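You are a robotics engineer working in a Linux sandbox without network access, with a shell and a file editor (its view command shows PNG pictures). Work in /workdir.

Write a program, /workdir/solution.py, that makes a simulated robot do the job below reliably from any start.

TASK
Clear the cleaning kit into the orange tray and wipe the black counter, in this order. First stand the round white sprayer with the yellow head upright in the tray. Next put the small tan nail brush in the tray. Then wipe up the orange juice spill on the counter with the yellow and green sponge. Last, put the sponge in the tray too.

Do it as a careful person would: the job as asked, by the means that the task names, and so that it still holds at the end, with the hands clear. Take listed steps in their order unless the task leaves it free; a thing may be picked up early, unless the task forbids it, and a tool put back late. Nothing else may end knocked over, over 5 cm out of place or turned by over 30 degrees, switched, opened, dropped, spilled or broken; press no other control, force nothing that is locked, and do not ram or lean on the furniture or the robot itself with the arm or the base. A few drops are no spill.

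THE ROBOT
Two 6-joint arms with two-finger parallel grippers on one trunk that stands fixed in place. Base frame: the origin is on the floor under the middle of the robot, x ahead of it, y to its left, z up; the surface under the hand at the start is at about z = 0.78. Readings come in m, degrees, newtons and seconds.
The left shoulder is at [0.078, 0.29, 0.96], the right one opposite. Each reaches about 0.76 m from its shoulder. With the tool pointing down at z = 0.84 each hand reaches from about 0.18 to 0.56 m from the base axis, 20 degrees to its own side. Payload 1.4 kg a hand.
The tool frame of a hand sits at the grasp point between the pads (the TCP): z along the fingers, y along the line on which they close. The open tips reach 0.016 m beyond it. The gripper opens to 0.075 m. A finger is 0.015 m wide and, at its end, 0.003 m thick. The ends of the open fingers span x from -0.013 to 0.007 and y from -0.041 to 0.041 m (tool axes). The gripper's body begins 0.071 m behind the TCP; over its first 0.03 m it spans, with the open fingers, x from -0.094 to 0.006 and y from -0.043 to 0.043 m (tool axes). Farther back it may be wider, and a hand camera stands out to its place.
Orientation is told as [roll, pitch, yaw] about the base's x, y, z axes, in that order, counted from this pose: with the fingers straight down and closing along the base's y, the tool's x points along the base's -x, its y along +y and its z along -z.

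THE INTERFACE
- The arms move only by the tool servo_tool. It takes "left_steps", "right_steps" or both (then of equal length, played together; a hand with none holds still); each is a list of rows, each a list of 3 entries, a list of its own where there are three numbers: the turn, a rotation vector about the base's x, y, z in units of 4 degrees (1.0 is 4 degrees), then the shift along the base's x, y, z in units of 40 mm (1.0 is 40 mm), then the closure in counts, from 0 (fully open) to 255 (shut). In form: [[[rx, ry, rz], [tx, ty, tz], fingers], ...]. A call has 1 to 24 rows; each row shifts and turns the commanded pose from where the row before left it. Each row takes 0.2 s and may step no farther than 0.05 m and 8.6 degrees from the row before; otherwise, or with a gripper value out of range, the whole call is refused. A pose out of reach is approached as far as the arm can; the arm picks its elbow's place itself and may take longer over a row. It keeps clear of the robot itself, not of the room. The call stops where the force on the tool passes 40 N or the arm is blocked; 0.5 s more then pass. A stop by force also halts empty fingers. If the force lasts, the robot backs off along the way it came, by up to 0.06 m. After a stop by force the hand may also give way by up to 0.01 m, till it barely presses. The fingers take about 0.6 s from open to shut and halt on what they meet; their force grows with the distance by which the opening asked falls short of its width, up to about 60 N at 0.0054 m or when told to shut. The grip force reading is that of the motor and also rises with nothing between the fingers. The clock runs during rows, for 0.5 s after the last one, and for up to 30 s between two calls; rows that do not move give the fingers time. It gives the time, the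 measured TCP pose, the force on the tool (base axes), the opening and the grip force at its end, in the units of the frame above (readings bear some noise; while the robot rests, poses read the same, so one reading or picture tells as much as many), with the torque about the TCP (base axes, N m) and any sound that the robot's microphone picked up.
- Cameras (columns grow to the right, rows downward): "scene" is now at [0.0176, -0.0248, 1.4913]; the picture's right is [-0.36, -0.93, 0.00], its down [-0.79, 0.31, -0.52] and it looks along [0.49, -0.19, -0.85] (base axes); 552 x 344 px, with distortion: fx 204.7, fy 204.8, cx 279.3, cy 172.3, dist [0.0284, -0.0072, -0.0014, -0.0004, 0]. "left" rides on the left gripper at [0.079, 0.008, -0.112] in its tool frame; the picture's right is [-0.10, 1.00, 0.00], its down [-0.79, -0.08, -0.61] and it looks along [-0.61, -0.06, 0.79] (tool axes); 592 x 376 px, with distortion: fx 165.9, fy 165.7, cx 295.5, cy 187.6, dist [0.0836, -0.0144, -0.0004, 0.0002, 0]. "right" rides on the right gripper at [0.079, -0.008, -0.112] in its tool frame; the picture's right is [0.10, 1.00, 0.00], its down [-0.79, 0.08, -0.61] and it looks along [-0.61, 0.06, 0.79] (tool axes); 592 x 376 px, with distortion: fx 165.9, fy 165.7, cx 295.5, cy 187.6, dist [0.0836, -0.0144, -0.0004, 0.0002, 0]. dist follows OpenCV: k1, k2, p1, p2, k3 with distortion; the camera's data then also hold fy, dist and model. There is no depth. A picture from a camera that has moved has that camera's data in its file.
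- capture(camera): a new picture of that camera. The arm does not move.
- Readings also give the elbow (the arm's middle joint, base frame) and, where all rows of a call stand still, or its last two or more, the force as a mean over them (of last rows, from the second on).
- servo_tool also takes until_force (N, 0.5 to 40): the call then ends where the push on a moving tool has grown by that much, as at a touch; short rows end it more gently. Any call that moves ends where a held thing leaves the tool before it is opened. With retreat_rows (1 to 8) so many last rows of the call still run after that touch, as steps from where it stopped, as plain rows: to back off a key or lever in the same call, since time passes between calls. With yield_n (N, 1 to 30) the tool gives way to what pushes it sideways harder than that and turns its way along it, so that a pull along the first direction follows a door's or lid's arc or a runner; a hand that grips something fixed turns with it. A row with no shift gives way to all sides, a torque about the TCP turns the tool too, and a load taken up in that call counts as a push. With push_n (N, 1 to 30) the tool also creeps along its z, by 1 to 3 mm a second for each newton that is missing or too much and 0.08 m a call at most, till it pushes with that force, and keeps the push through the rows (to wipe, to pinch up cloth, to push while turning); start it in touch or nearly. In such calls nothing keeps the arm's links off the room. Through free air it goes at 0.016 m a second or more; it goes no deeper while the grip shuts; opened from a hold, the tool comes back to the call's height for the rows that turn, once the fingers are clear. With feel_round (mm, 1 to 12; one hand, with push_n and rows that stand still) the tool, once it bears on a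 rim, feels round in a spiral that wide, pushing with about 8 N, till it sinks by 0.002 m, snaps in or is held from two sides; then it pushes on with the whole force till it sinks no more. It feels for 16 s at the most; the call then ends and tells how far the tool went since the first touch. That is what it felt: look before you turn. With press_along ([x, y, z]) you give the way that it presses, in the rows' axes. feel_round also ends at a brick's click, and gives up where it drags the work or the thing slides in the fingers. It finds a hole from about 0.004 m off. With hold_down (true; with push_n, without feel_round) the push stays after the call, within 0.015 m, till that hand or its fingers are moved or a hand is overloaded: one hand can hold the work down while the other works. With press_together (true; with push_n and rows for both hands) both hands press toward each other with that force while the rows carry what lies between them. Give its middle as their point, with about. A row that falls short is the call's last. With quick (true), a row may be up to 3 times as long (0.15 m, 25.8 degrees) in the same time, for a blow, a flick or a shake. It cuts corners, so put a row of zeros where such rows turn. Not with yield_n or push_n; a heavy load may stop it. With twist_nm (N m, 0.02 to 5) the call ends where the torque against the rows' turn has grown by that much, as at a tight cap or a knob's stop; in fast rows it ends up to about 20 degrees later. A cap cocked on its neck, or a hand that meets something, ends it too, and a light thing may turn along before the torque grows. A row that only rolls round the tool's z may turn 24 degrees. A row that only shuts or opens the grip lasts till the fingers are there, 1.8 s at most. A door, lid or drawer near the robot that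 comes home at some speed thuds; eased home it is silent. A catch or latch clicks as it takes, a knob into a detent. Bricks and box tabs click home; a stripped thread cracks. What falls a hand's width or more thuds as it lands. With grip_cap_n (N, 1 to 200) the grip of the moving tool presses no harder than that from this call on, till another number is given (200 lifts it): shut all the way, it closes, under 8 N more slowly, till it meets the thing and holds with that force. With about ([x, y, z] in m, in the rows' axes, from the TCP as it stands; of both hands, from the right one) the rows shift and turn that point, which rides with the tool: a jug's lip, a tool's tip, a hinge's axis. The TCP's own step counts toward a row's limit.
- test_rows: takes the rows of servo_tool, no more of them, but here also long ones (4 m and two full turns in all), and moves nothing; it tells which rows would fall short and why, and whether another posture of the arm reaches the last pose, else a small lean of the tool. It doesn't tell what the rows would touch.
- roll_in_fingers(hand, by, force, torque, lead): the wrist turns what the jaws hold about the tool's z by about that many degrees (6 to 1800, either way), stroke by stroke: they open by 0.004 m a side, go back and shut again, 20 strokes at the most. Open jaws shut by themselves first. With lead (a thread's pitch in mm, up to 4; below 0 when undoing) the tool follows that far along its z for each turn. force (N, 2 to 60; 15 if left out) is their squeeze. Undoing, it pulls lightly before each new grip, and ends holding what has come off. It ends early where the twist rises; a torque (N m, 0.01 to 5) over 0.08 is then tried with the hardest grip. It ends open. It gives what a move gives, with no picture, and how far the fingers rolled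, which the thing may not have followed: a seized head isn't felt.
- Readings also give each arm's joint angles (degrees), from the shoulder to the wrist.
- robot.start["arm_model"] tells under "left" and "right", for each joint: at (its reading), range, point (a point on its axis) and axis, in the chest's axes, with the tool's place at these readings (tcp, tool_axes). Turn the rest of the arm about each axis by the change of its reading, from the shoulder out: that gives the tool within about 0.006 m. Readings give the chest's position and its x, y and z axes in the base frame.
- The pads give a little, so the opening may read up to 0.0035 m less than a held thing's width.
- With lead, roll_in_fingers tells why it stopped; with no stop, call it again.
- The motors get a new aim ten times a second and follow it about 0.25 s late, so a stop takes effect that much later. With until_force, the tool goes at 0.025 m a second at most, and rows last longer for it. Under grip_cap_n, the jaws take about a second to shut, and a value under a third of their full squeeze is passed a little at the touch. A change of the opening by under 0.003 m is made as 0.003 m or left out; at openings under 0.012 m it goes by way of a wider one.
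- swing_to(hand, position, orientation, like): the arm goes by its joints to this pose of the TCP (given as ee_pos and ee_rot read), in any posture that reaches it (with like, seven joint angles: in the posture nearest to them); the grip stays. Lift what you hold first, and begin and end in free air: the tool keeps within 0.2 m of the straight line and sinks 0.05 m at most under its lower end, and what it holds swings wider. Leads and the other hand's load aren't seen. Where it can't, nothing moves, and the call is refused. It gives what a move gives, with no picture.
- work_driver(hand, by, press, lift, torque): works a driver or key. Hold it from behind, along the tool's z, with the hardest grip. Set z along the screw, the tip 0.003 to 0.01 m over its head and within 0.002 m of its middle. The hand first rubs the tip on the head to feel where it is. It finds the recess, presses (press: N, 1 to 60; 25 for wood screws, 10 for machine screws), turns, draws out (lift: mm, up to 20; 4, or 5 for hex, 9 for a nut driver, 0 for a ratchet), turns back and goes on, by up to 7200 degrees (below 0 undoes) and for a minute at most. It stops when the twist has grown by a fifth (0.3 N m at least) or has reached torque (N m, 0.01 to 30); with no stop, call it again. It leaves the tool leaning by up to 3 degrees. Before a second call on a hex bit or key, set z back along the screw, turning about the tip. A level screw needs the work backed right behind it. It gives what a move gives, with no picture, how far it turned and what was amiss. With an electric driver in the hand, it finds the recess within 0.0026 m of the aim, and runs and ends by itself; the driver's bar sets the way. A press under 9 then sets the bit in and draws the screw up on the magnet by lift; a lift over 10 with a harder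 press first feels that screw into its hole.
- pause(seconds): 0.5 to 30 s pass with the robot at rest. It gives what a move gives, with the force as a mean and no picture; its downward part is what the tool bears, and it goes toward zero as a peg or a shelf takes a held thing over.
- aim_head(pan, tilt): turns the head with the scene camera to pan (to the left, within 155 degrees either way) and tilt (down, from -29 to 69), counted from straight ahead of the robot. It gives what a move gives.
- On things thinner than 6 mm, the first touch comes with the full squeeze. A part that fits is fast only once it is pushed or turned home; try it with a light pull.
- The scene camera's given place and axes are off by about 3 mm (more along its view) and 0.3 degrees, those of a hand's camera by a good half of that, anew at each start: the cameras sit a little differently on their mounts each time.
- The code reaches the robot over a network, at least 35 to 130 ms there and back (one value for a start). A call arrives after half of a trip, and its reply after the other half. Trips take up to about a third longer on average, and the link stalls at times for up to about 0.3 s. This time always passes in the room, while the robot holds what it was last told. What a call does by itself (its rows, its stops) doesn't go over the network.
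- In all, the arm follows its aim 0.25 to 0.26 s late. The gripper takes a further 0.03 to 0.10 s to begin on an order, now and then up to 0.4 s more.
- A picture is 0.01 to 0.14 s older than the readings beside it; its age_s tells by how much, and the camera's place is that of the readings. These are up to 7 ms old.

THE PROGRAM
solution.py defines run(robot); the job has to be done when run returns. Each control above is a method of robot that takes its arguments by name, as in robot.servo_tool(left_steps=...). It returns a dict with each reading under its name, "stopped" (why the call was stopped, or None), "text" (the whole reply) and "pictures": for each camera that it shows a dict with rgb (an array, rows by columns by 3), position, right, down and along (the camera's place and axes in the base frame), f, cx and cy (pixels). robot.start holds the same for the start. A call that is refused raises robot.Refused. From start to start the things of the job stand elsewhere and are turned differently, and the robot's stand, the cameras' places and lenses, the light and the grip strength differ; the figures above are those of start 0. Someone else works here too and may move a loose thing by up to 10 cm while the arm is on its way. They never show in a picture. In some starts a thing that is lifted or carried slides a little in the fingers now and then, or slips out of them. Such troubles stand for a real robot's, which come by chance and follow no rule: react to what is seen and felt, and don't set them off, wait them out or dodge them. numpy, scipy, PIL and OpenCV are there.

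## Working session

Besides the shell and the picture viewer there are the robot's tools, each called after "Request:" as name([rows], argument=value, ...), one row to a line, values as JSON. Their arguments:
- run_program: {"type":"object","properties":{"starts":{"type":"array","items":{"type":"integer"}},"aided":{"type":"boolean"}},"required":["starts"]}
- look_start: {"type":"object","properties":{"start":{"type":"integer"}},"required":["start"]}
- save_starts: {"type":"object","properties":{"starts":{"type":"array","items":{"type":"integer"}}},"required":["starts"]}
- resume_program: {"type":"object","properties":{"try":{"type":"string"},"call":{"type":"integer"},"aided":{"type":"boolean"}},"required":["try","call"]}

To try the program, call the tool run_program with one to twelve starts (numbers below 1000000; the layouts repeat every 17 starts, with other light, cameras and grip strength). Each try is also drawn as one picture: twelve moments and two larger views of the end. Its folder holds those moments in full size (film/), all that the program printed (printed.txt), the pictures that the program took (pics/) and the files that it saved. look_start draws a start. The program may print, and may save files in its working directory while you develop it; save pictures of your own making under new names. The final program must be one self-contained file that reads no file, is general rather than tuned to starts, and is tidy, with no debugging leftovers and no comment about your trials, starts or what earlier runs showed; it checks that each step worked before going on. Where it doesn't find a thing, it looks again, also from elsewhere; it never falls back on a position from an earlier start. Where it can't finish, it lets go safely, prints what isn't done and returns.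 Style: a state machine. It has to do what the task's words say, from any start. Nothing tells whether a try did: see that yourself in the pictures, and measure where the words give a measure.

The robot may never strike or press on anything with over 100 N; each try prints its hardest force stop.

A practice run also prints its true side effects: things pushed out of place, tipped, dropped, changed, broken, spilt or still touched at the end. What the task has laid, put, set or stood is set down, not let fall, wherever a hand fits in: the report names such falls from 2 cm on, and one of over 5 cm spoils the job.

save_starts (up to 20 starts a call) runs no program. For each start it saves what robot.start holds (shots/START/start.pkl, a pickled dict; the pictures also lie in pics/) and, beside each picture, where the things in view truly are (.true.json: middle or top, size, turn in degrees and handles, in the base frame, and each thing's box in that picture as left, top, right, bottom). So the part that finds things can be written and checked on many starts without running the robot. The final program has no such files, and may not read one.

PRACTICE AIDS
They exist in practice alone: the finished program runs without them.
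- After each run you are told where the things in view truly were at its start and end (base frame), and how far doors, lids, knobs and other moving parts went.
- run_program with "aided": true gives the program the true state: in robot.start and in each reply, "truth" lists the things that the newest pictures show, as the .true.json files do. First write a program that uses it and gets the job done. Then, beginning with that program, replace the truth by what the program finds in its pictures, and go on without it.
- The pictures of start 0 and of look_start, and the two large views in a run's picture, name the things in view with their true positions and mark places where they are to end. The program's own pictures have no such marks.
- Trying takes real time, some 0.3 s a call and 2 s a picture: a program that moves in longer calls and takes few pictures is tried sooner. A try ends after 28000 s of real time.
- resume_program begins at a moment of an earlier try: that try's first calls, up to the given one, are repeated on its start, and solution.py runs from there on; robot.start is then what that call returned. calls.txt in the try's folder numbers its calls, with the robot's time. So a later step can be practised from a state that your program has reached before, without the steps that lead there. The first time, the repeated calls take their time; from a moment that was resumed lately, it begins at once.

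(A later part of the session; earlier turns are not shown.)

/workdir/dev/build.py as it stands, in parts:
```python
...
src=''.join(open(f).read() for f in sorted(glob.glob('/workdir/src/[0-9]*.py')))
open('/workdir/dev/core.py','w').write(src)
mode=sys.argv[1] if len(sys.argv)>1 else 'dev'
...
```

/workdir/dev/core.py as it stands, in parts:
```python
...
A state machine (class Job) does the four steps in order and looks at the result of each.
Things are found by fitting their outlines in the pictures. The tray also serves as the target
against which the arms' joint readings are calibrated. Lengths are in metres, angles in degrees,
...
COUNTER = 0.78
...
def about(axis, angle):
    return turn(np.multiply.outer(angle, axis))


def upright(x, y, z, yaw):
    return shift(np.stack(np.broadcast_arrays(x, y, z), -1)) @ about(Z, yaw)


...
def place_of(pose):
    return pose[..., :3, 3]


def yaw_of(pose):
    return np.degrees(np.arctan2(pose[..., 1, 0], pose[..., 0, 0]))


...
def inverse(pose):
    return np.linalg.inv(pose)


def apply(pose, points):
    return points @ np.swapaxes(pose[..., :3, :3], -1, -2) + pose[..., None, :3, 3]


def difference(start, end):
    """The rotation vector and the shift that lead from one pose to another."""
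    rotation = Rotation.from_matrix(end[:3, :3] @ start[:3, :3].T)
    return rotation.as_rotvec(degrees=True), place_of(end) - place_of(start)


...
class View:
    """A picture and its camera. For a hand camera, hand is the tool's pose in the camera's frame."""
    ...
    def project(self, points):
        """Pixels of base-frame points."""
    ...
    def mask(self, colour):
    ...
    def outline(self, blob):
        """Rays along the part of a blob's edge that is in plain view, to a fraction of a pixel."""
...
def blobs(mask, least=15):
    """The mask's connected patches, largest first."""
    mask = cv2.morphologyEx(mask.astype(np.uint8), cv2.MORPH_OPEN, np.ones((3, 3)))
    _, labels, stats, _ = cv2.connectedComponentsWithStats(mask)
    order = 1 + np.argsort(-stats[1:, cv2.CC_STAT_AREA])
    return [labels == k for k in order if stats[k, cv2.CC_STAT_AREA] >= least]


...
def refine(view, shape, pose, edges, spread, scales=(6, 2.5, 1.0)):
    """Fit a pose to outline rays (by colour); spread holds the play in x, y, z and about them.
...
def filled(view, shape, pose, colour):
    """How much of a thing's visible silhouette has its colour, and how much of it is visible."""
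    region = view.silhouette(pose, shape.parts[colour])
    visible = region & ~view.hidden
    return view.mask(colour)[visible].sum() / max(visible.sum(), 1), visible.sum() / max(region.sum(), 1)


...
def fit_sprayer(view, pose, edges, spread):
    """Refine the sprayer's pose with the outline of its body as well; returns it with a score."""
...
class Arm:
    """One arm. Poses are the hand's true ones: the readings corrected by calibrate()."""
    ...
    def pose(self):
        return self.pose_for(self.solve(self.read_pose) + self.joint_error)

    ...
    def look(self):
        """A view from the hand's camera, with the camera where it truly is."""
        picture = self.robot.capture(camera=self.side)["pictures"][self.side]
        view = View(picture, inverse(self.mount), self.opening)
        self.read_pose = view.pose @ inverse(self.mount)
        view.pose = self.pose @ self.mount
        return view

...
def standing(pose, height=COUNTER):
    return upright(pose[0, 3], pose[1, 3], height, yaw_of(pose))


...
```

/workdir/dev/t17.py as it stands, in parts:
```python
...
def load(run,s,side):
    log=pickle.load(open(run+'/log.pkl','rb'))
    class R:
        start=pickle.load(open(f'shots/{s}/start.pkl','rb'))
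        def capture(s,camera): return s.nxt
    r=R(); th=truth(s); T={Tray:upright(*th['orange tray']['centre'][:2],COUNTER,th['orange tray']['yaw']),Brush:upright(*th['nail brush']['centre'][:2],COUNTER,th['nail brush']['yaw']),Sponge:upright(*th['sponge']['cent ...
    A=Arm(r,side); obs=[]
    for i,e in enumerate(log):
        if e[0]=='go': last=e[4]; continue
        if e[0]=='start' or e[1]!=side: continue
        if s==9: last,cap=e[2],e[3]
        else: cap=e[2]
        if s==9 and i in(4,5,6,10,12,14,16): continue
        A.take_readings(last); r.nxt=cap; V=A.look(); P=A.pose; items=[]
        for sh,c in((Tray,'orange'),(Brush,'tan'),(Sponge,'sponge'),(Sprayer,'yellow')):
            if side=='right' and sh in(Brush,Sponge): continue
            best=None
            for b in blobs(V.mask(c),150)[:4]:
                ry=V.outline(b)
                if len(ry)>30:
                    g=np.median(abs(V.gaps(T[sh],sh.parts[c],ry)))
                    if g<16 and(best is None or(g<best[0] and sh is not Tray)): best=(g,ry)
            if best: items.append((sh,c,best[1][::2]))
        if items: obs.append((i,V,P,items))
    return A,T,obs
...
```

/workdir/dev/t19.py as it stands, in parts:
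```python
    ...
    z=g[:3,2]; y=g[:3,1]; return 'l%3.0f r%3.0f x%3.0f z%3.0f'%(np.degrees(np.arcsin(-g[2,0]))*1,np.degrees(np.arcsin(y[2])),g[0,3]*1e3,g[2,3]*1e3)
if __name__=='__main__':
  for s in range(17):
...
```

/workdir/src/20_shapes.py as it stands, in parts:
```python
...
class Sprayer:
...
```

Request:
run_program(starts=[7], aided=true)

```text
start 7: the program ran to its end; ended at 126 s after 87 calls; force stops 0; side effects: sponge is still touched; sponge was laid on the spill, not wiped over it; picture: runs/005_start7/film.png
truly, at the start (base frame, m): water sprayer middle [0.36, -0.27, 0.851], turned -90.0 degrees; tray top [0.37, -0.03, 0.784], turned -90.0 degrees; nail brush middle [0.277, 0.25, 0.797], turned 168.0 degrees; sponge middle [0.548, 0.256, 0.796]; red trigger middle [0.36, -0.231, 0.924], turned to -0.0 degrees (shut 0.0, open 20.0); yellow spray head middle [0.36, -0.254, 0.88], turned -90.0 degrees; orange tray middle [0.37, -0.03, 0.809], turned -90.0 degrees; checked cloth middle [0.578, -0.184, 0.792], its own corners [[0.625, -0.123, 0.781], [0.501, -0.095, 0.781], [0.506, -0.281, 0.781], [0.618, -0.243, 0.781]], 52% lying open; empty soap carton middle [0.556, 0.384, 0.797], turned -104.0 degrees; red-striped cloth middle [0.615, 0.015, 0.781], its own corners [[0.504, 0.104, 0.782], [0.515, -0.089, 0.782], [0.725, -0.07, 0.781], [0.712, 0.12, 0.782]], 97% lying open
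truly, at the end (base frame, m): water sprayer middle [0.361, -0.27, 0.851], turned -91.0 degrees; tray top [0.37, -0.03, 0.784], turned -90.0 degrees; nail brush middle [0.412, 0.013, 0.801], turned 103.0 degrees; sponge middle [0.542, 0.256, 0.805]; empty soap carton middle [0.556, 0.384, 0.797], turned -104.0 degrees; toothbrush middle [0.76, 0.29, 0.788], turned -8.0 degrees; toothbrush middle [0.765, 0.335, 0.788], turned 5.0 degrees; yellow spray head middle [0.361, -0.254, 0.88], turned -91.0 degrees; bathroom cleaner middle [0.755, 0.17, 0.915], turned -70.0 degrees; top counter drawer middle [0.454, 0.365, 0.63], slid to 0.0 (shut 0.0, open 0.42); red-striped cloth middle [0.615, 0.015, 0.781], its own corners [[0.504, 0.104, 0.782], [0.515, -0.089, 0.782], [0.725, -0.07, 0.781], [0.712, 0.12, 0.782]], 97% lying open; red trigger middle [0.361, -0.231, 0.924], turned to -0.0 degrees (shut 0.0, open 20.0); bathroom cleaner trigger middle [0.743, 0.204, 1.005], turned to -0.0 degrees (shut 0.0, open 20.0); blue bath jug middle [0.73, 0.468, 0.84], turned -150.0 degrees; capsule box middle [0.57, 0.555, 0.8], turned -90.0 degrees; orange tray middle [0.37, -0.03, 0.809], turned -90.0 degrees
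truly, parts that move: red trigger turns from 0 (shut) to 20 (open) degrees: -0 at the start, -0 to -0 on the way, -0 at the end; bathroom cleaner trigger turns from 0 (shut) to 20 (open) degrees: -0 at the start, -0 to -0 on the way, -0 at the end; top counter drawer slides from 0 (shut) to 420 (open) mm: 0 at the start, 0 to 0 on the way, 0 at the end; middle counter drawer slides from 0 (shut) to 420 (open) mm: 0 at the start, 0 to 0 on the way, 0 at the end; left cupboard door turns from 0 (shut) to 100 (open) degrees: 0 at the start, 0 to 0 on the way, 0 at the end
7, 0.8247] [0.4, -12.9, -10.3] [0.4, 0.6, -2.0] 0.0353 52.0  
  #59 capture left
spot nail brush [0.4145 0.0186 0.784 ] 105.03852173463665
  #60 t94.8 servo l x14  [0.4204, 0.0309, 0.896] [-3.6, -15.2, -70.6] [-0.9, 1.6, 0.1] 0.0353 52.0  
  #61 capture left
  #62 t96.8 servo l x6  [0.4175, 0.0263, 0.8321] [-4.0, -14.8, -71.8] [1.4, 0.1, 1.2] 0.0353 52.0  
  #63 t97.6 servo l x1  [0.4161, 0.026, 0.8287] [-3.8, -14.5, -71.8] [1.1, 0.3, 0.9] 0.0353 51.7  
  #64 t98.4 servo l x1  [0.416, 0.027, 0.8282] [-3.8, -14.5, -71.7] [1.1, -0.4, 0.1] 0.0353 51.7  
  #65 t100.0 servo l x5  [0.4176, 0.0275, 0.81] [-3.8, -14.7, -71.5] [0.2, 0.4, 1.4] 0.0353 51.8  
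down (array([-0.1833, -0.0822,  0.0153]), array([ 0.0008, -0.0003,  0.0006])) [0.2 0.4 1.4]
  #66 capture left
  #67 t101.7 servo l x4  [0.4176, 0.0277, 0.81] [-3.8, -14.6, -71.5] [-0.9, -1.3, 1.8] 0.048 0.1  
  #68 capture left
  #69 t103.7 servo l x6  [0.4065, 0.0524, 0.8612] [-4.7, -13.3, -71.2] [0.7, -0.8, -1.5] 0.048 0.1  
  #70 capture left
  #71 t108.2 servo l x19  [0.2613, 0.4342, 1.0397] [1.7, -7.3, 41.4] [2.9, 0.4, 1.8] 0.048 0.0  
  #72 capture scene
  #73 t109.3 servo l x1 {'grip_cap_n': 200} [0.2601, 0.4348, 1.04] [1.6, -7.4, 41.8] [1.8, 0.9, 2.3] 0.075 0.1  
  #74 t113.0 servo l x15  [0.5192, 0.2534, 0.8761] [-0.2, -13.5, -9.8] [-6.9, 0.5, -0.9] 0.075 0.1  
  #75 capture left
seen sponge [ 0.      0.     -0.5327] [-0.0041  0.0081  0.004 ]
  #76 t114.4 servo l x3  [0.5324, 0.254, 0.8495] [-0.4, -14.1, -10.6] [-1.6, 0.7, 1.8] 0.075 0.1  
  #77 t115.2 servo l x1  [0.5332, 0.2577, 0.848] [-0.7, -14.1, -10.9] [0.1, -0.4, 1.5] 0.075 0.1  
  #78 t116.0 servo l x1  [0.5321, 0.2576, 0.8465] [-0.7, -13.7, -10.9] [-4.8, -0.1, 0.3] 0.075 0.1  
  #79 capture left
again (array([0.    , 0.    , 0.4596]), array([ 0.    ,  0.0025, -0.0019]))
  #80 t118.0 servo l x6  [0.5413, 0.2559, 0.8093] [-0.8, -13.3, -10.4] [-12.9, 0.2, 0.4] 0.075 0.1  
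at grip (array([-0.1814,  0.4673, -0.3632]), array([-0.003 , -0.0009, -0.0003]))
  #81 t118.8 servo l x1  [0.5456, 0.2571, 0.8095] [-0.3, -14.0, -9.8] [-1.1, 0.3, 0.4] 0.075 0.0  
at grip (array([ 0.1063, -0.2879,  0.3958]), array([0.0013, 0.0003, 0.0003]))
  #82 capture left
  #83 t124.6 servo l x6 {'grip_cap_n': 15} [0.5474, 0.2573, 0.8103] [-0.4, -14.3, -9.6] [0.6, -0.7, 1.7] 0.0288 9.0  
opening 0.0288
  #84 capture left
  #85 t126.1 servo l x4  [0.5418, 0.2578, 0.8232] [-0.5, -12.6, -9.6] [-1.7, -0.6, -2.9] 0.0248 8.5  
  #86 capture left
  #87 capture scene
cpu 5.138298541
```

```bash
cd /workdir; head -75 runs/005_start7/printed.txt | cut -c1-220; ls runs/005_start7 runs/005_start7/pics | head -40; head -20 runs/005_start7/calls.txt
```

```text
  #1 t4.6 servo r x20  [0.2504, -0.4609, 1.0299] [-0.4, -11.7, -39.8] [2.5, -2.1, 2.0] 0.075 0.0  
  #2 t7.6 servo l x12  [0.2486, 0.4588, 1.0252] [0.2, -10.7, 40.1] [0.7, -1.1, -2.1] 0.075 0.1  
  #3 t8.7 aim_h l x0 {'pan': 0, 'tilt': 55} [0.2487, 0.4589, 1.0253] [0.2, -10.7, 40.1] [0.3, -1.4, -2.4] 0.075 0.1  
  #4 capture scene
{'tray': (array([ 0.3745, -0.0314,  0.78  ]), np.float64(90.03852173463665)), 'sprayer': (array([ 0.364 , -0.2726,  0.78  ]), np.float64(92.56747780142136)), 'nail brush': (array([0.2814, 0.2497, 0.78  ]), np.float64(168
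  #5 t14.9 servo r x24  [0.3951, -0.1713, 1.0142] [0.1, -10.0, 59.8] [-0.4, -0.6, 0.1] 0.075 0.0  
  #6 t17.1 servo r x8  [0.3715, -0.0677, 0.9918] [0.3, -10.2, 84.7] [5.5, 3.1, 3.7] 0.075 0.0  
  #7 capture right
  #8 t19.6 servo r x9  [0.3476, -0.054, 0.9858] [0.5, -9.5, 41.2] [1.3, 0.7, 1.0] 0.075 0.1  
  #9 capture right
  #10 t22.1 servo r x9  [0.3375, -0.0292, 0.9943] [0.0, -10.7, -4.7] [-4.5, -5.3, -3.5] 0.075 0.0  
  #11 capture right
calibrated right 0.9748743718592965 [-0.186   0.3571  0.1742  3.5221  1.8464 -0.4827] [ 0.013  -0.0039 -0.0026]
  #12 t23.4 servo r x1 {'grip_cap_n': 200} [0.3376, -0.0292, 0.9947] [-0.1, -10.6, -4.7] [-2.7, -4.1, -1.7] 0.0601 0.0  
  #13 t28.9 servo r x24  [0.3714, -0.3207, 0.9895] [-6.0, -30.3, 95.1] [1.8, 0.7, 2.4] 0.0601 0.0  
  #14 t29.7 servo r x1  [0.371, -0.3206, 0.9891] [-5.9, -30.3, 95.0] [-0.1, 0.4, 1.0] 0.0601 0.0  
  #15 capture right
seen sprayer [ 0.      0.     -5.8215] [-0.0054 -0.0106  0.0007]
  #16 t31.3 servo r x2  [0.3587, -0.3052, 0.9747] [-3.8, -31.4, 88.5] [0.9, -0.7, -0.4] 0.0601 0.0  
  #17 t32.1 servo r x1  [0.3587, -0.3024, 0.9768] [-3.9, -31.4, 88.2] [4.4, -1.4, 1.1] 0.0601 0.0  
  #18 t32.9 servo r x1  [0.3598, -0.3036, 0.9794] [-4.5, -31.4, 88.8] [-1.2, 1.1, -2.5] 0.0601 0.1  
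  #19 capture right
again (array([  -0.    ,   -0.    , -177.2885]), array([ 0.0009,  0.0021, -0.0007]))
  #20 t38.7 servo r x24  [0.3604, -0.2849, 0.9817] [2.2, -33.9, -7.9] [-3.7, 0.1, -2.1] 0.0601 0.0  
  #21 t43.5 servo r x21  [0.3607, -0.2709, 0.9686] [2.9, -27.5, -92.1] [-0.8, -1.1, -0.7] 0.0601 0.1  
at grip (array([-0.2436,  1.1865,  0.2659]), array([ 0.    , -0.0003,  0.0039]))
  #22 t44.3 servo r x1  [0.3636, -0.2706, 0.9652] [4.1, -27.3, -93.1] [6.3, 3.3, 3.4] 0.0601 0.0  
at grip (array([-0.1191,  0.0933, -0.1679]), array([ 0.0029, -0.    ,  0.0003]))
  #23 capture right
  #24 t46.6 servo r x6 {'grip_cap_n': 200} [0.3622, -0.2702, 0.9642] [3.9, -27.3, -93.0] [2.9, 0.9, 1.0] 0.0 35.7  
opening 0.0
  #25 capture right
  #26 t48.2 servo r x4  [0.3604, -0.2703, 0.9897] [3.3, -27.5, -92.7] [-2.3, -1.6, -2.5] 0.0 35.9  
  #27 capture right
spot sprayer [ 0.4045 -0.0914  0.784 ] 30.03852173463665
  #28 t54.4 servo r x24  [0.4004, -0.0894, 1.0767] [3.8, -33.0, 23.6] [1.9, 2.1, 2.6] 0.0 36.8  
  #29 t55.6 servo r x3  [0.4025, -0.0739, 1.063] [3.0, -33.7, 28.5] [1.4, 0.6, 1.7] 0.0 35.8  
  #30 capture right
  #31 t57.5 servo r x6  [0.4025, -0.0711, 0.9942] [2.5, -33.6, 29.4] [3.5, 1.7, 2.0] 0.0 35.9  
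  #32 t58.3 servo r x1  [0.4027, -0.0715, 0.9944] [2.5, -33.6, 29.5] [-0.1, 0.4, -1.5] 0.0 35.8  
  #33 t59.1 servo r x1  [0.403, -0.0726, 0.9977] [2.2, -34.5, 29.5] [4.9, 1.7, 1.7] 0.0 36.1  
  #34 t60.7 servo r x5  [0.4009, -0.0729, 0.9791] [2.0, -34.5, 29.7] [1.9, 1.1, 1.6] 0.0 35.9  
down (array([ 0.1039, -0.5001,  0.1022]), array([-0.0015, -0.0007,  0.0021])) [1.9 1.1 1.6]
  #35 capture right
  #36 t62.6 servo r x4  [0.4009, -0.073, 0.979] [2.1, -34.5, 29.7] [1.6, 1.3, 1.8] 0.0496 0.0  
  #37 capture right
  #38 t64.5 servo r x6  [0.3542, -0.1003, 0.9958] [2.1, -34.7, 29.8] [3.4, 1.4, 2.2] 0.0496 0.0  
  #39 capture right
  #40 t68.1 servo r x14  [0.2493, -0.4633, 1.0314] [1.5, -15.2, -40.1] [1.3, -0.1, -2.1] 0.0496 0.0  
  #41 capture scene
  #42 t72.4 servo l x18  [0.3766, 0.0222, 0.998] [0.0, -16.0, -91.1] [-1.5, 1.8, -1.3] 0.075 0.0  
  #43 capture left
  #44 t74.9 servo l x9  [0.3483, -0.0056, 0.9894] [-0.7, -10.4, -47.1] [-3.6, 3.5, -2.6] 0.075 0.0  
  #45 capture left
  #46 t77.5 servo l x9  [0.3252, -0.0314, 0.9835] [0.6, -14.3, -1.5] [1.3, -0.9, -0.7] 0.075 0.1  
  #47 capture left
calibrated left 0.9603960396039604 [-0.5189  0.3448 -0.0565 -6.4668 -1.0692 -2.6819] [-0.0276  0.0083 -0.0003]
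  #48 t78.8 servo l x1 {'grip_cap_n': 200} [0.3252, -0.0314, 0.9836] [0.6, -14.3, -1.5] [2.9, -2.6, 0.3] 0.062 0.1  
  #49 t82.2 servo l x14  [0.2557, 0.2517, 0.8737] [0.8, -14.7, -9.1] [2.0, -2.2, 1.1] 0.062 0.0  
  #50 capture left
seen nail brush [ 0.      0.     -0.8068] [-0.003   0.0073 -0.0027]
  #51 t84.0 servo l x4  [0.2636, 0.256, 0.8396] [0.0, -14.0, -9.7] [-0.8, -0.9, 2.1] 0.062 0.0  
  #52 t84.8 servo l x1  [0.2644, 0.2567, 0.837] [0.1, -13.9, -10.1] [0.8, -1.0, 1.6] 0.062 0.1  
  #53 capture left
again (array([ 0.    ,  0.    , -0.0363]), array([-0.0019,  0.0005,  0.0003]))
  #54 t87.0 servo l x6  [0.2748, 0.2546, 0.8015] [0.2, -14.2, -10.1] [-0.2, -0.1, 1.9] 0.062 0.1  
at grip (array([-0.1696, -0.3387, -0.1341]), array([-0.0001,  0.0004,  0.0004]))
at grip (array([-0.1696, -0.3387, -0.1341]), array([-0.0001,  0.0004,  0.0004]))
  #55 capture left
  #56 t89.1 servo l x6 {'grip_cap_n': 200} [0.2744, 0.2549, 0.801] [0.3, -14.0, -10.1] [-2.2, -0.1, 3.3] 0.0353 52.0  
opening 0.0353
  #57 capture left
  #58 t90.6 servo l x4  [0.2688, 0.2557, 0.8247] [0.4, -12.9, -10.3] [0.4, 0.6, -2.0] 0.0353 52.0  
  #59 capture left
spot nail brush [0.4145 0.0186 0.784 ] 105.03852173463665
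runs/005_start7:
calls.txt
film
film.png
log.pkl
pics
printed.txt
solution.py

runs/005_start7/pics:
000_left.json
000_left.png
000_right.json
000_right.png
000_scene.json
000_scene.png
005_scene.json
005_scene.png
009_right.json
009_right.png
011_right.json
011_right.png
014_right.json
014_right.png
019_right.json
019_right.png
023_right.json
023_right.png
029_right.json
029_right.png
031_right.json
031_right.png
033_right.json
033_right.png
037_right.json
037_right.png
043_right.json
043_right.png
045_right.json
045_right.png
1 4.6 s servo_tool
2 7.6 s servo_tool
3 8.7 s aim_head
4 8.8 s capture
5 14.9 s servo_tool
6 17.1 s servo_tool
7 17.2 s capture
8 19.6 s servo_tool
9 19.7 s capture
10 22.1 s servo_tool
11 22.2 s capture
12 23.4 s servo_tool
13 28.9 s servo_tool
14 29.7 s servo_tool
15 29.8 s capture
16 31.3 s servo_tool
17 32.1 s servo_tool
18 32.9 s servo_tool
19 33.0 s capture
20 38.7 s servo_tool
```

View /workdir/runs/005_start7/film.png

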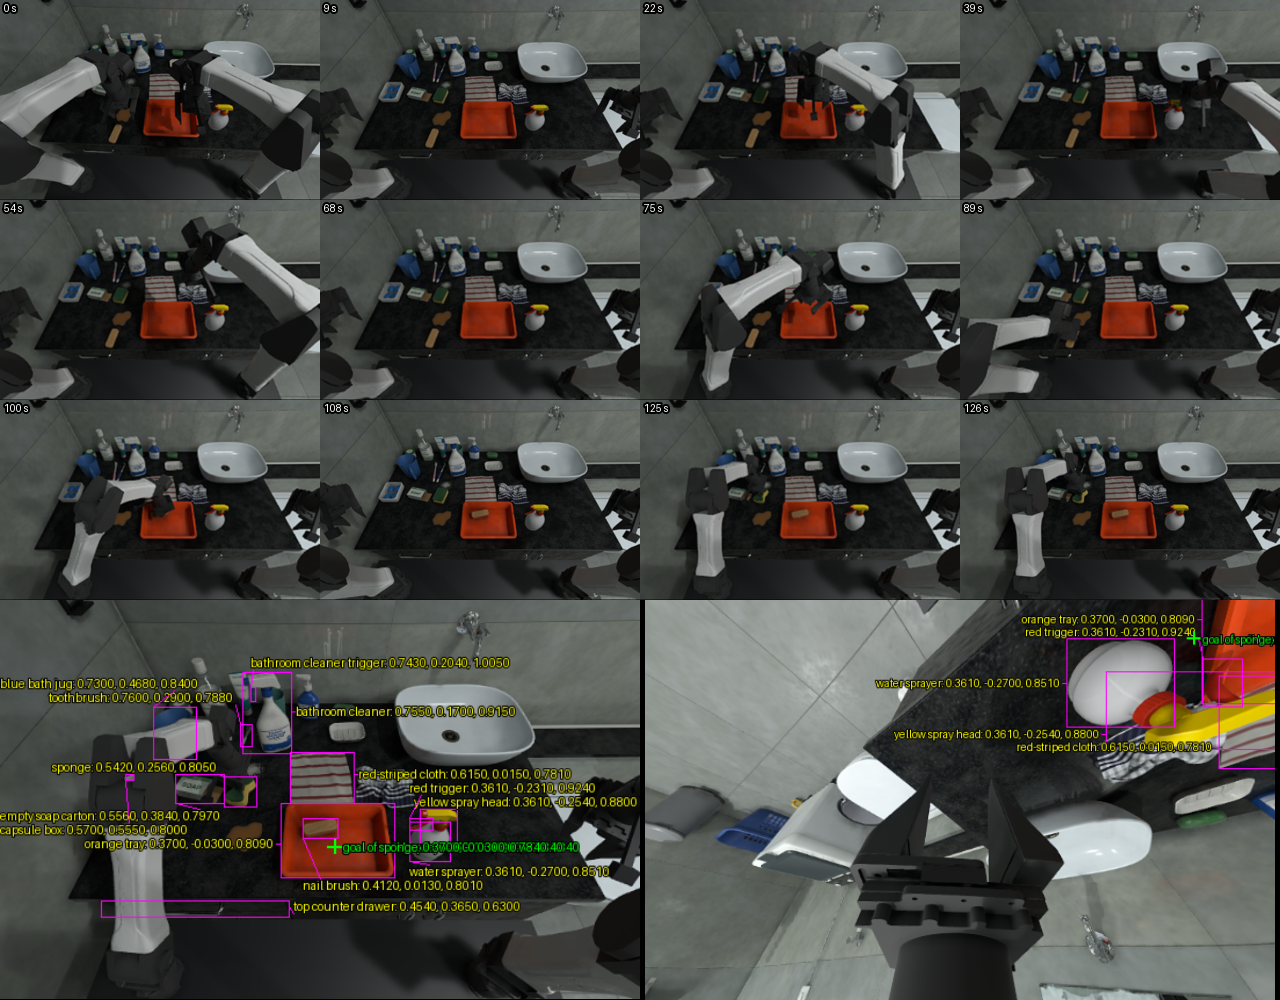

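```bash
cd /workdir; cat >> dev/wrap.py <<'E'


_look = Arm.look


def _logged_look(self):
    view = _look(self)
    log = getattr(self.robot, "log", None)
    if log is not None:
        log[-1][1].update(cam=view.pose.copy(), hand=self.pose, opening=self.opening, errors=(self.joint_error, self.base_error), load=self.load and self.load.__name__, held=getattr(self, "held", None))
    return view


Arm.look = _logged_look
E
cat > dev/lg.py <<'E'
import sys,glob,time; sys.path.insert(0,'/workdir/dev')
from core import *
import pickle
np.set_printoptions(precision=4,suppress=True,linewidth=190)
def load(n):
    d=glob.glob('/workdir/runs/%03d_*'%int(n))[0]; return pickle.load(open(d+'/log.pkl','rb'))
def view(log,i):
    name,kw,r=log[i]; c=kw['camera']; pic=r['pictures'][c]
    if c=='scene': return View(pic)
    V=View(pic,inverse(kw['cam'])@kw['hand'],kw['opening']); V.pose=kw['cam']; V.hand=kw['hand']; return V
def pic(log,i,scale=1.,gamma=.7,crop=None):
    name,kw,r=log[i]; im=r['pictures'][kw['camera']]['rgb'][:,:,::-1]
    im=(255*np.clip(im/210.,0,1)**gamma).astype(np.uint8)
    im=cv2.resize(im,None,fx=scale,fy=scale,interpolation=cv2.INTER_CUBIC)
    return im
def draw(im,V,shape,pose,scale=1.,col=(0,255,0)):
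    if pose is None: return im
    for solids in shape.parts.values():
        for s in solids:
            h=cv2.convexHull(((V.project(apply(pose,s))+.5)*scale-.5).astype(np.float32))
            cv2.polylines(im,[np.round(h*8).astype(np.int32)],True,col,1,cv2.LINE_AA,3)
    return im
def sheet(ims,cols=2,labels=None,name='a'):
    H=max(i.shape[0] for i in ims); W=max(i.shape[1] for i in ims); out=np.zeros((H*-(-len(ims)//cols),W*cols,3),np.uint8)
    for k,im in enumerate(ims):
        y,x=k//cols*H,k%cols*W; out[y:y+im.shape[0],x:x+im.shape[1]]=im
        if labels is not None: cv2.putText(out,str(labels[k]),(x+4,y+16),0,.55,(0,255,255),2)
    cv2.imwrite(f'/workdir/viz/{name}.png',out)
if __name__=='__main__':
    log=load(sys.argv[1]); ids=[int(a) for a in sys.argv[2:]]
    sheet([pic(log,i) for i in ids],2 if len(ids)<7 else 3,ids)
E
python3 dev/lg.py 5 15 19 23 25 57 86
```

```text
(no output)
```

View /workdir/viz/a.png

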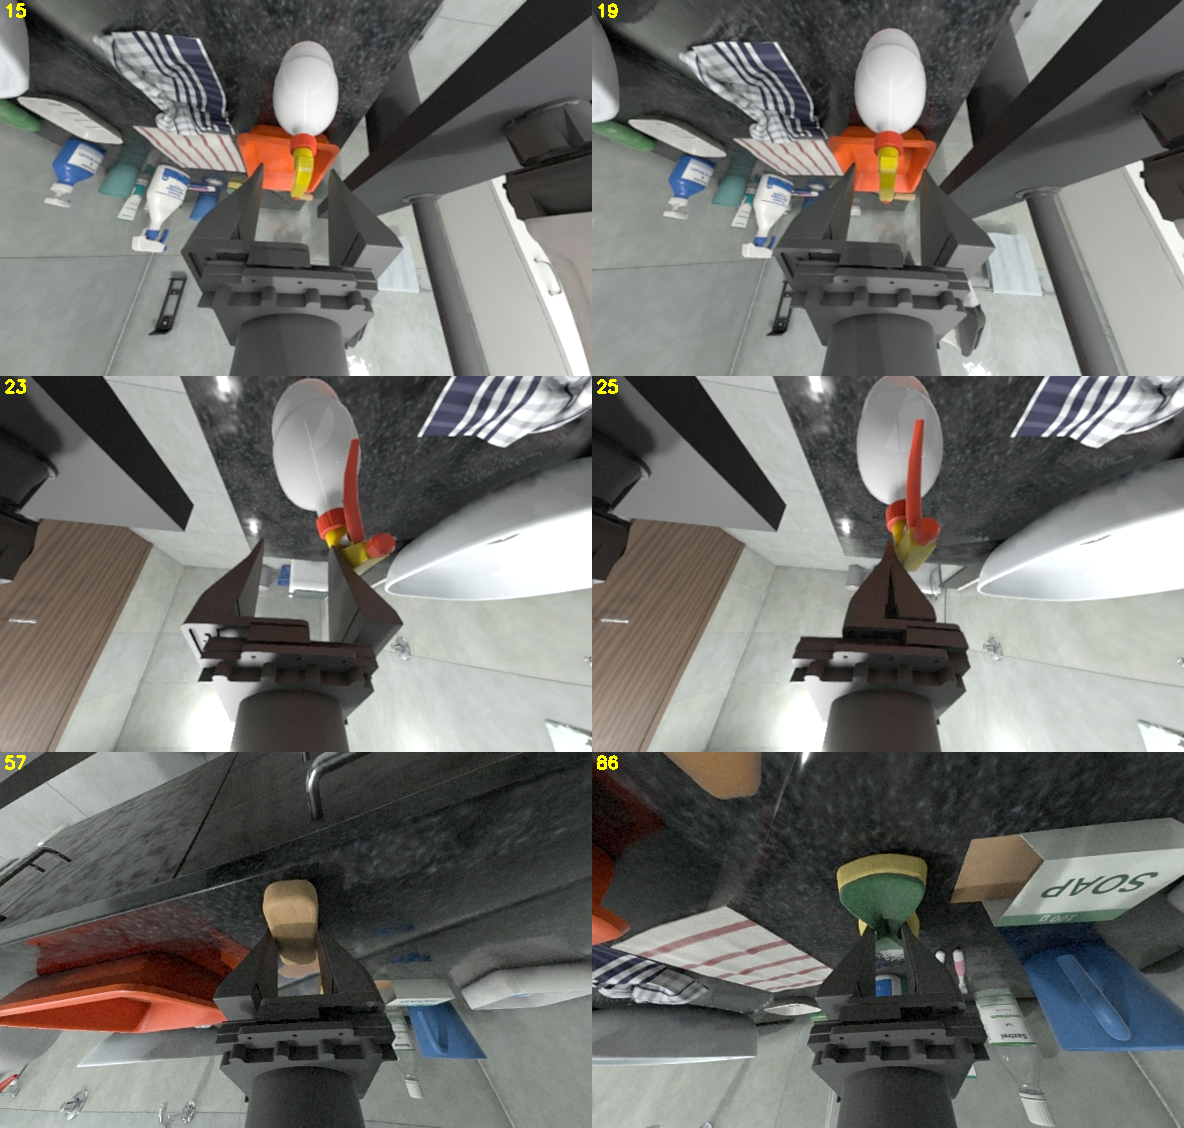

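```bash
cd /workdir; cat > dev/t21.py <<'E'
from lg import *
log=load(5)
class R:
    start=log[0][2]
    def capture(s,camera): return s.nxt
r=R(); A=Arm(r,'right'); A.joint_error=np.array([-0.186,0.3571,0.1742,3.5221,1.8464,-0.4827]); A.base_error=np.array([0.013,-0.0039,-0.0026]); A.opening=.06
last=upright(.364,-.2726,COUNTER,92); ims=[]
for i in(15,19):
    r.nxt=log[i][2]; V=A.look()
    blob=blobs(V.mask("yellow") & (V.saturation > 0.72), 15)[0]; e={'yellow':V.outline(blob)}
    for g in(last,last@about(Z,180.)):
        p,_=refine(V,Sprayer,g,e,(0.03,0.03,0,0,0,40),(4,1.5)); print(place_of(p),yaw_of(p))
        p,sc=fit_sprayer(V,p,e,(.02,.02,.008,0,0,20)); print(i,place_of(p),yaw_of(p),sc,[filled(V,Sprayer,p,c) for c in Sprayer.parts])
        im=pic(log,i,3.); draw(im,V,Sprayer,p,3.)
        for q in V.project(place_of(V.pose)+e['yellow']@V.pose[:3,:3].T): cv2.circle(im,tuple(((q+.5)*3-.5).round().astype(int)),1,(255,0,0),-1)
        ims.append(im[60:680,740:1070])
sheet(ims,4)
E
python3 dev/t21.py
```

```text
[ 0.3584 -0.292   0.78  ] 94.30817540880813
15 [ 0.3587 -0.2823  0.7784] 95.51353196671722 0.6778036625212035 [(np.float64(0.7013574660633484), np.float64(1.0)), (np.float64(0.943993820007725), np.float64(1.0))]
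[ 0.3552 -0.2517  0.78  ] -85.61118439214175
15 [ 0.3565 -0.2678  0.784 ] -84.04885415614213 0.6647977427302418 [(np.float64(0.7453505007153076), np.float64(1.0)), (np.float64(0.8311322797142239), np.float64(1.0))]
[ 0.3571 -0.2759  0.78  ] 90.1010785085541
19 [ 0.3595 -0.2818  0.782 ] 85.79053354011062 0.6701361360784875 [(np.float64(0.6481149012567325), np.float64(1.0)), (np.float64(0.9377652050919377), np.float64(1.0))]
[ 0.3577 -0.2764  0.78  ] -87.19766010401345
19 [ 0.3596 -0.2811  0.78  ] -90.53978240614325 0.6903004943038304 [(np.float64(0.6258919469928644), np.float64(1.0)), (np.float64(0.9450095359186268), np.float64(1.0))]
```

View /workdir/viz/a.png

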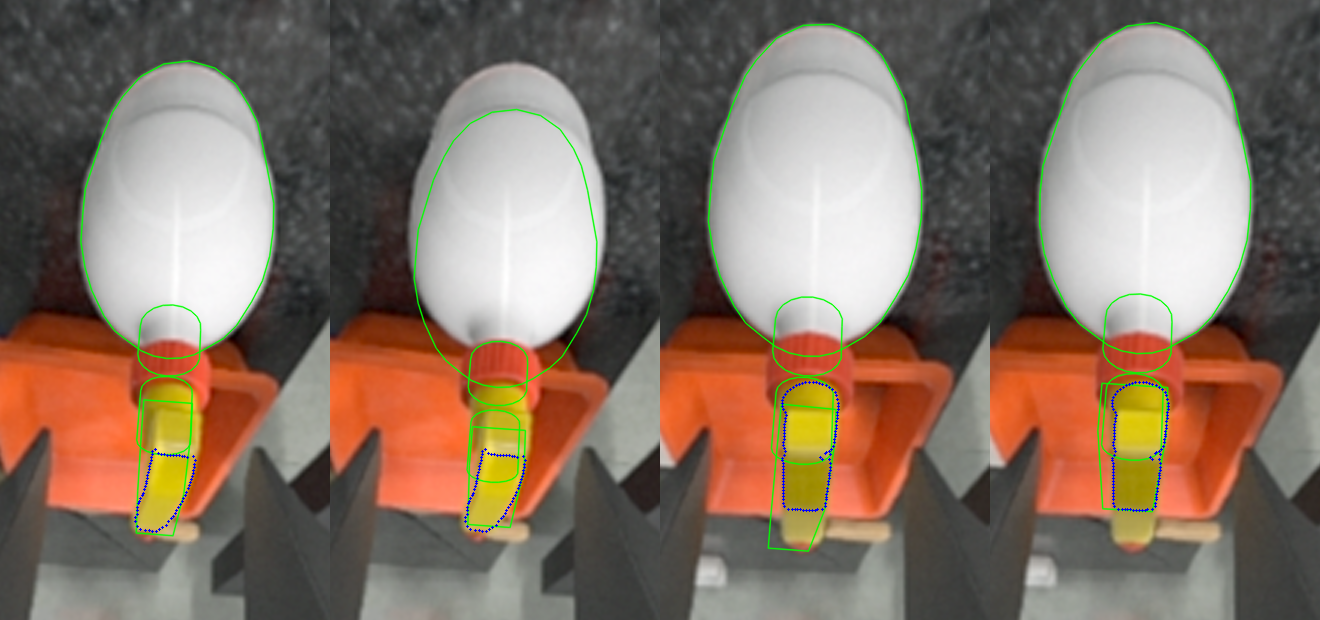

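```bash
cd /workdir; cat > dev/t21.py <<'E'
from lg import *
log=load(5)
class R:
    start=log[0][2]
    def capture(s,camera): return s.nxt
r=R(); A=Arm(r,'right'); A.joint_error=np.array([-0.186,0.3571,0.1742,3.5221,1.8464,-0.4827]); A.base_error=np.array([0.013,-0.0039,-0.0026]); A.opening=.06
last=upright(.364,-.2726,COUNTER,92); ims=[]
for i in(15,19):
    r.nxt=log[i][2]; V=A.look()
    blob=blobs(V.mask("yellow"), 15)[0]; e={'yellow':V.outline(blob)}
    for g in(last,last@about(Z,180.)):
        p,_=refine(V,Sprayer,g,e,(0.03,0.03,0,0,0,40),(4,1.5)); print(place_of(p),yaw_of(p))
        p,sc=fit_sprayer(V,p,e,(.02,.02,.008,2,2,20)); print(i,place_of(p),yaw_of(p),difference(standing(p),p)[0],apply(p,np.array([[0,0,.18]])),sc,[filled(V,Sprayer,p,c) for c in Sprayer.parts])
        im=pic(log,i,3.); draw(im,V,Sprayer,p,3.)
        for q in V.project(place_of(V.pose)+e['yellow']@V.pose[:3,:3].T): cv2.circle(im,tuple(((q+.5)*3-.5).round().astype(int)),1,(255,0,0),-1)
        ims.append(im[60:680,740:1070])
    T=upright(.3745,-.0314,COUNTER,90); ry=V.outline(blobs(V.mask('orange'))[0]); print(refine(V,Tray,T,{'orange':ry},(.02,.02,0,0,0,5))[0][:3,3])
sheet(ims,4)
E
python3 dev/t21.py
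```

```text
[ 0.3561 -0.2793  0.78  ] 92.77510920093549
15 [ 0.3595 -0.2832  0.7804] 92.64958856516508 [-0.6704 -0.9842  0.0059] [[ 0.3564 -0.2811  0.9603]] 0.7584926033607284 [(np.float64(0.6918976545842217), np.float64(1.0)), (np.float64(0.934931506849315), np.float64(1.0))]
[ 0.3565 -0.2785  0.78  ] -83.32169879339816
15 [ 0.3594 -0.2834  0.7806] -82.74903442269851 [-1.0566 -0.9013  0.0077] [[ 0.3566 -0.2801  0.9605]] 0.7654386602289723 [(np.float64(0.7438231469440832), np.float64(1.0)), (np.float64(0.9308712121212122), np.float64(1.0))]
[ 0.372  -0.0451  0.78  ]
[ 0.3571 -0.2761  0.78  ] 89.9512627838764
19 [ 0.3606 -0.2813  0.7789] 89.5757657264059 [-2.3995 -1.2304  0.026 ] [[ 0.3568 -0.2737  0.9587]] 0.8469799453166699 [(np.float64(0.7484725050916496), np.float64(1.0)), (np.float64(0.9376286211809404), np.float64(1.0))]
[ 0.3577 -0.2757  0.78  ] -87.34894577255436
19 [ 0.3606 -0.2821  0.7815] -86.24534914578781 [-1.3978 -1.0967  0.0128] [[ 0.3571 -0.2777  0.9614]] 0.6955788569246436 [(np.float64(0.6537678207739308), np.float64(1.0)), (np.float64(0.93296875), np.float64(1.0))]
[ 0.3689 -0.0442  0.78  ]
```

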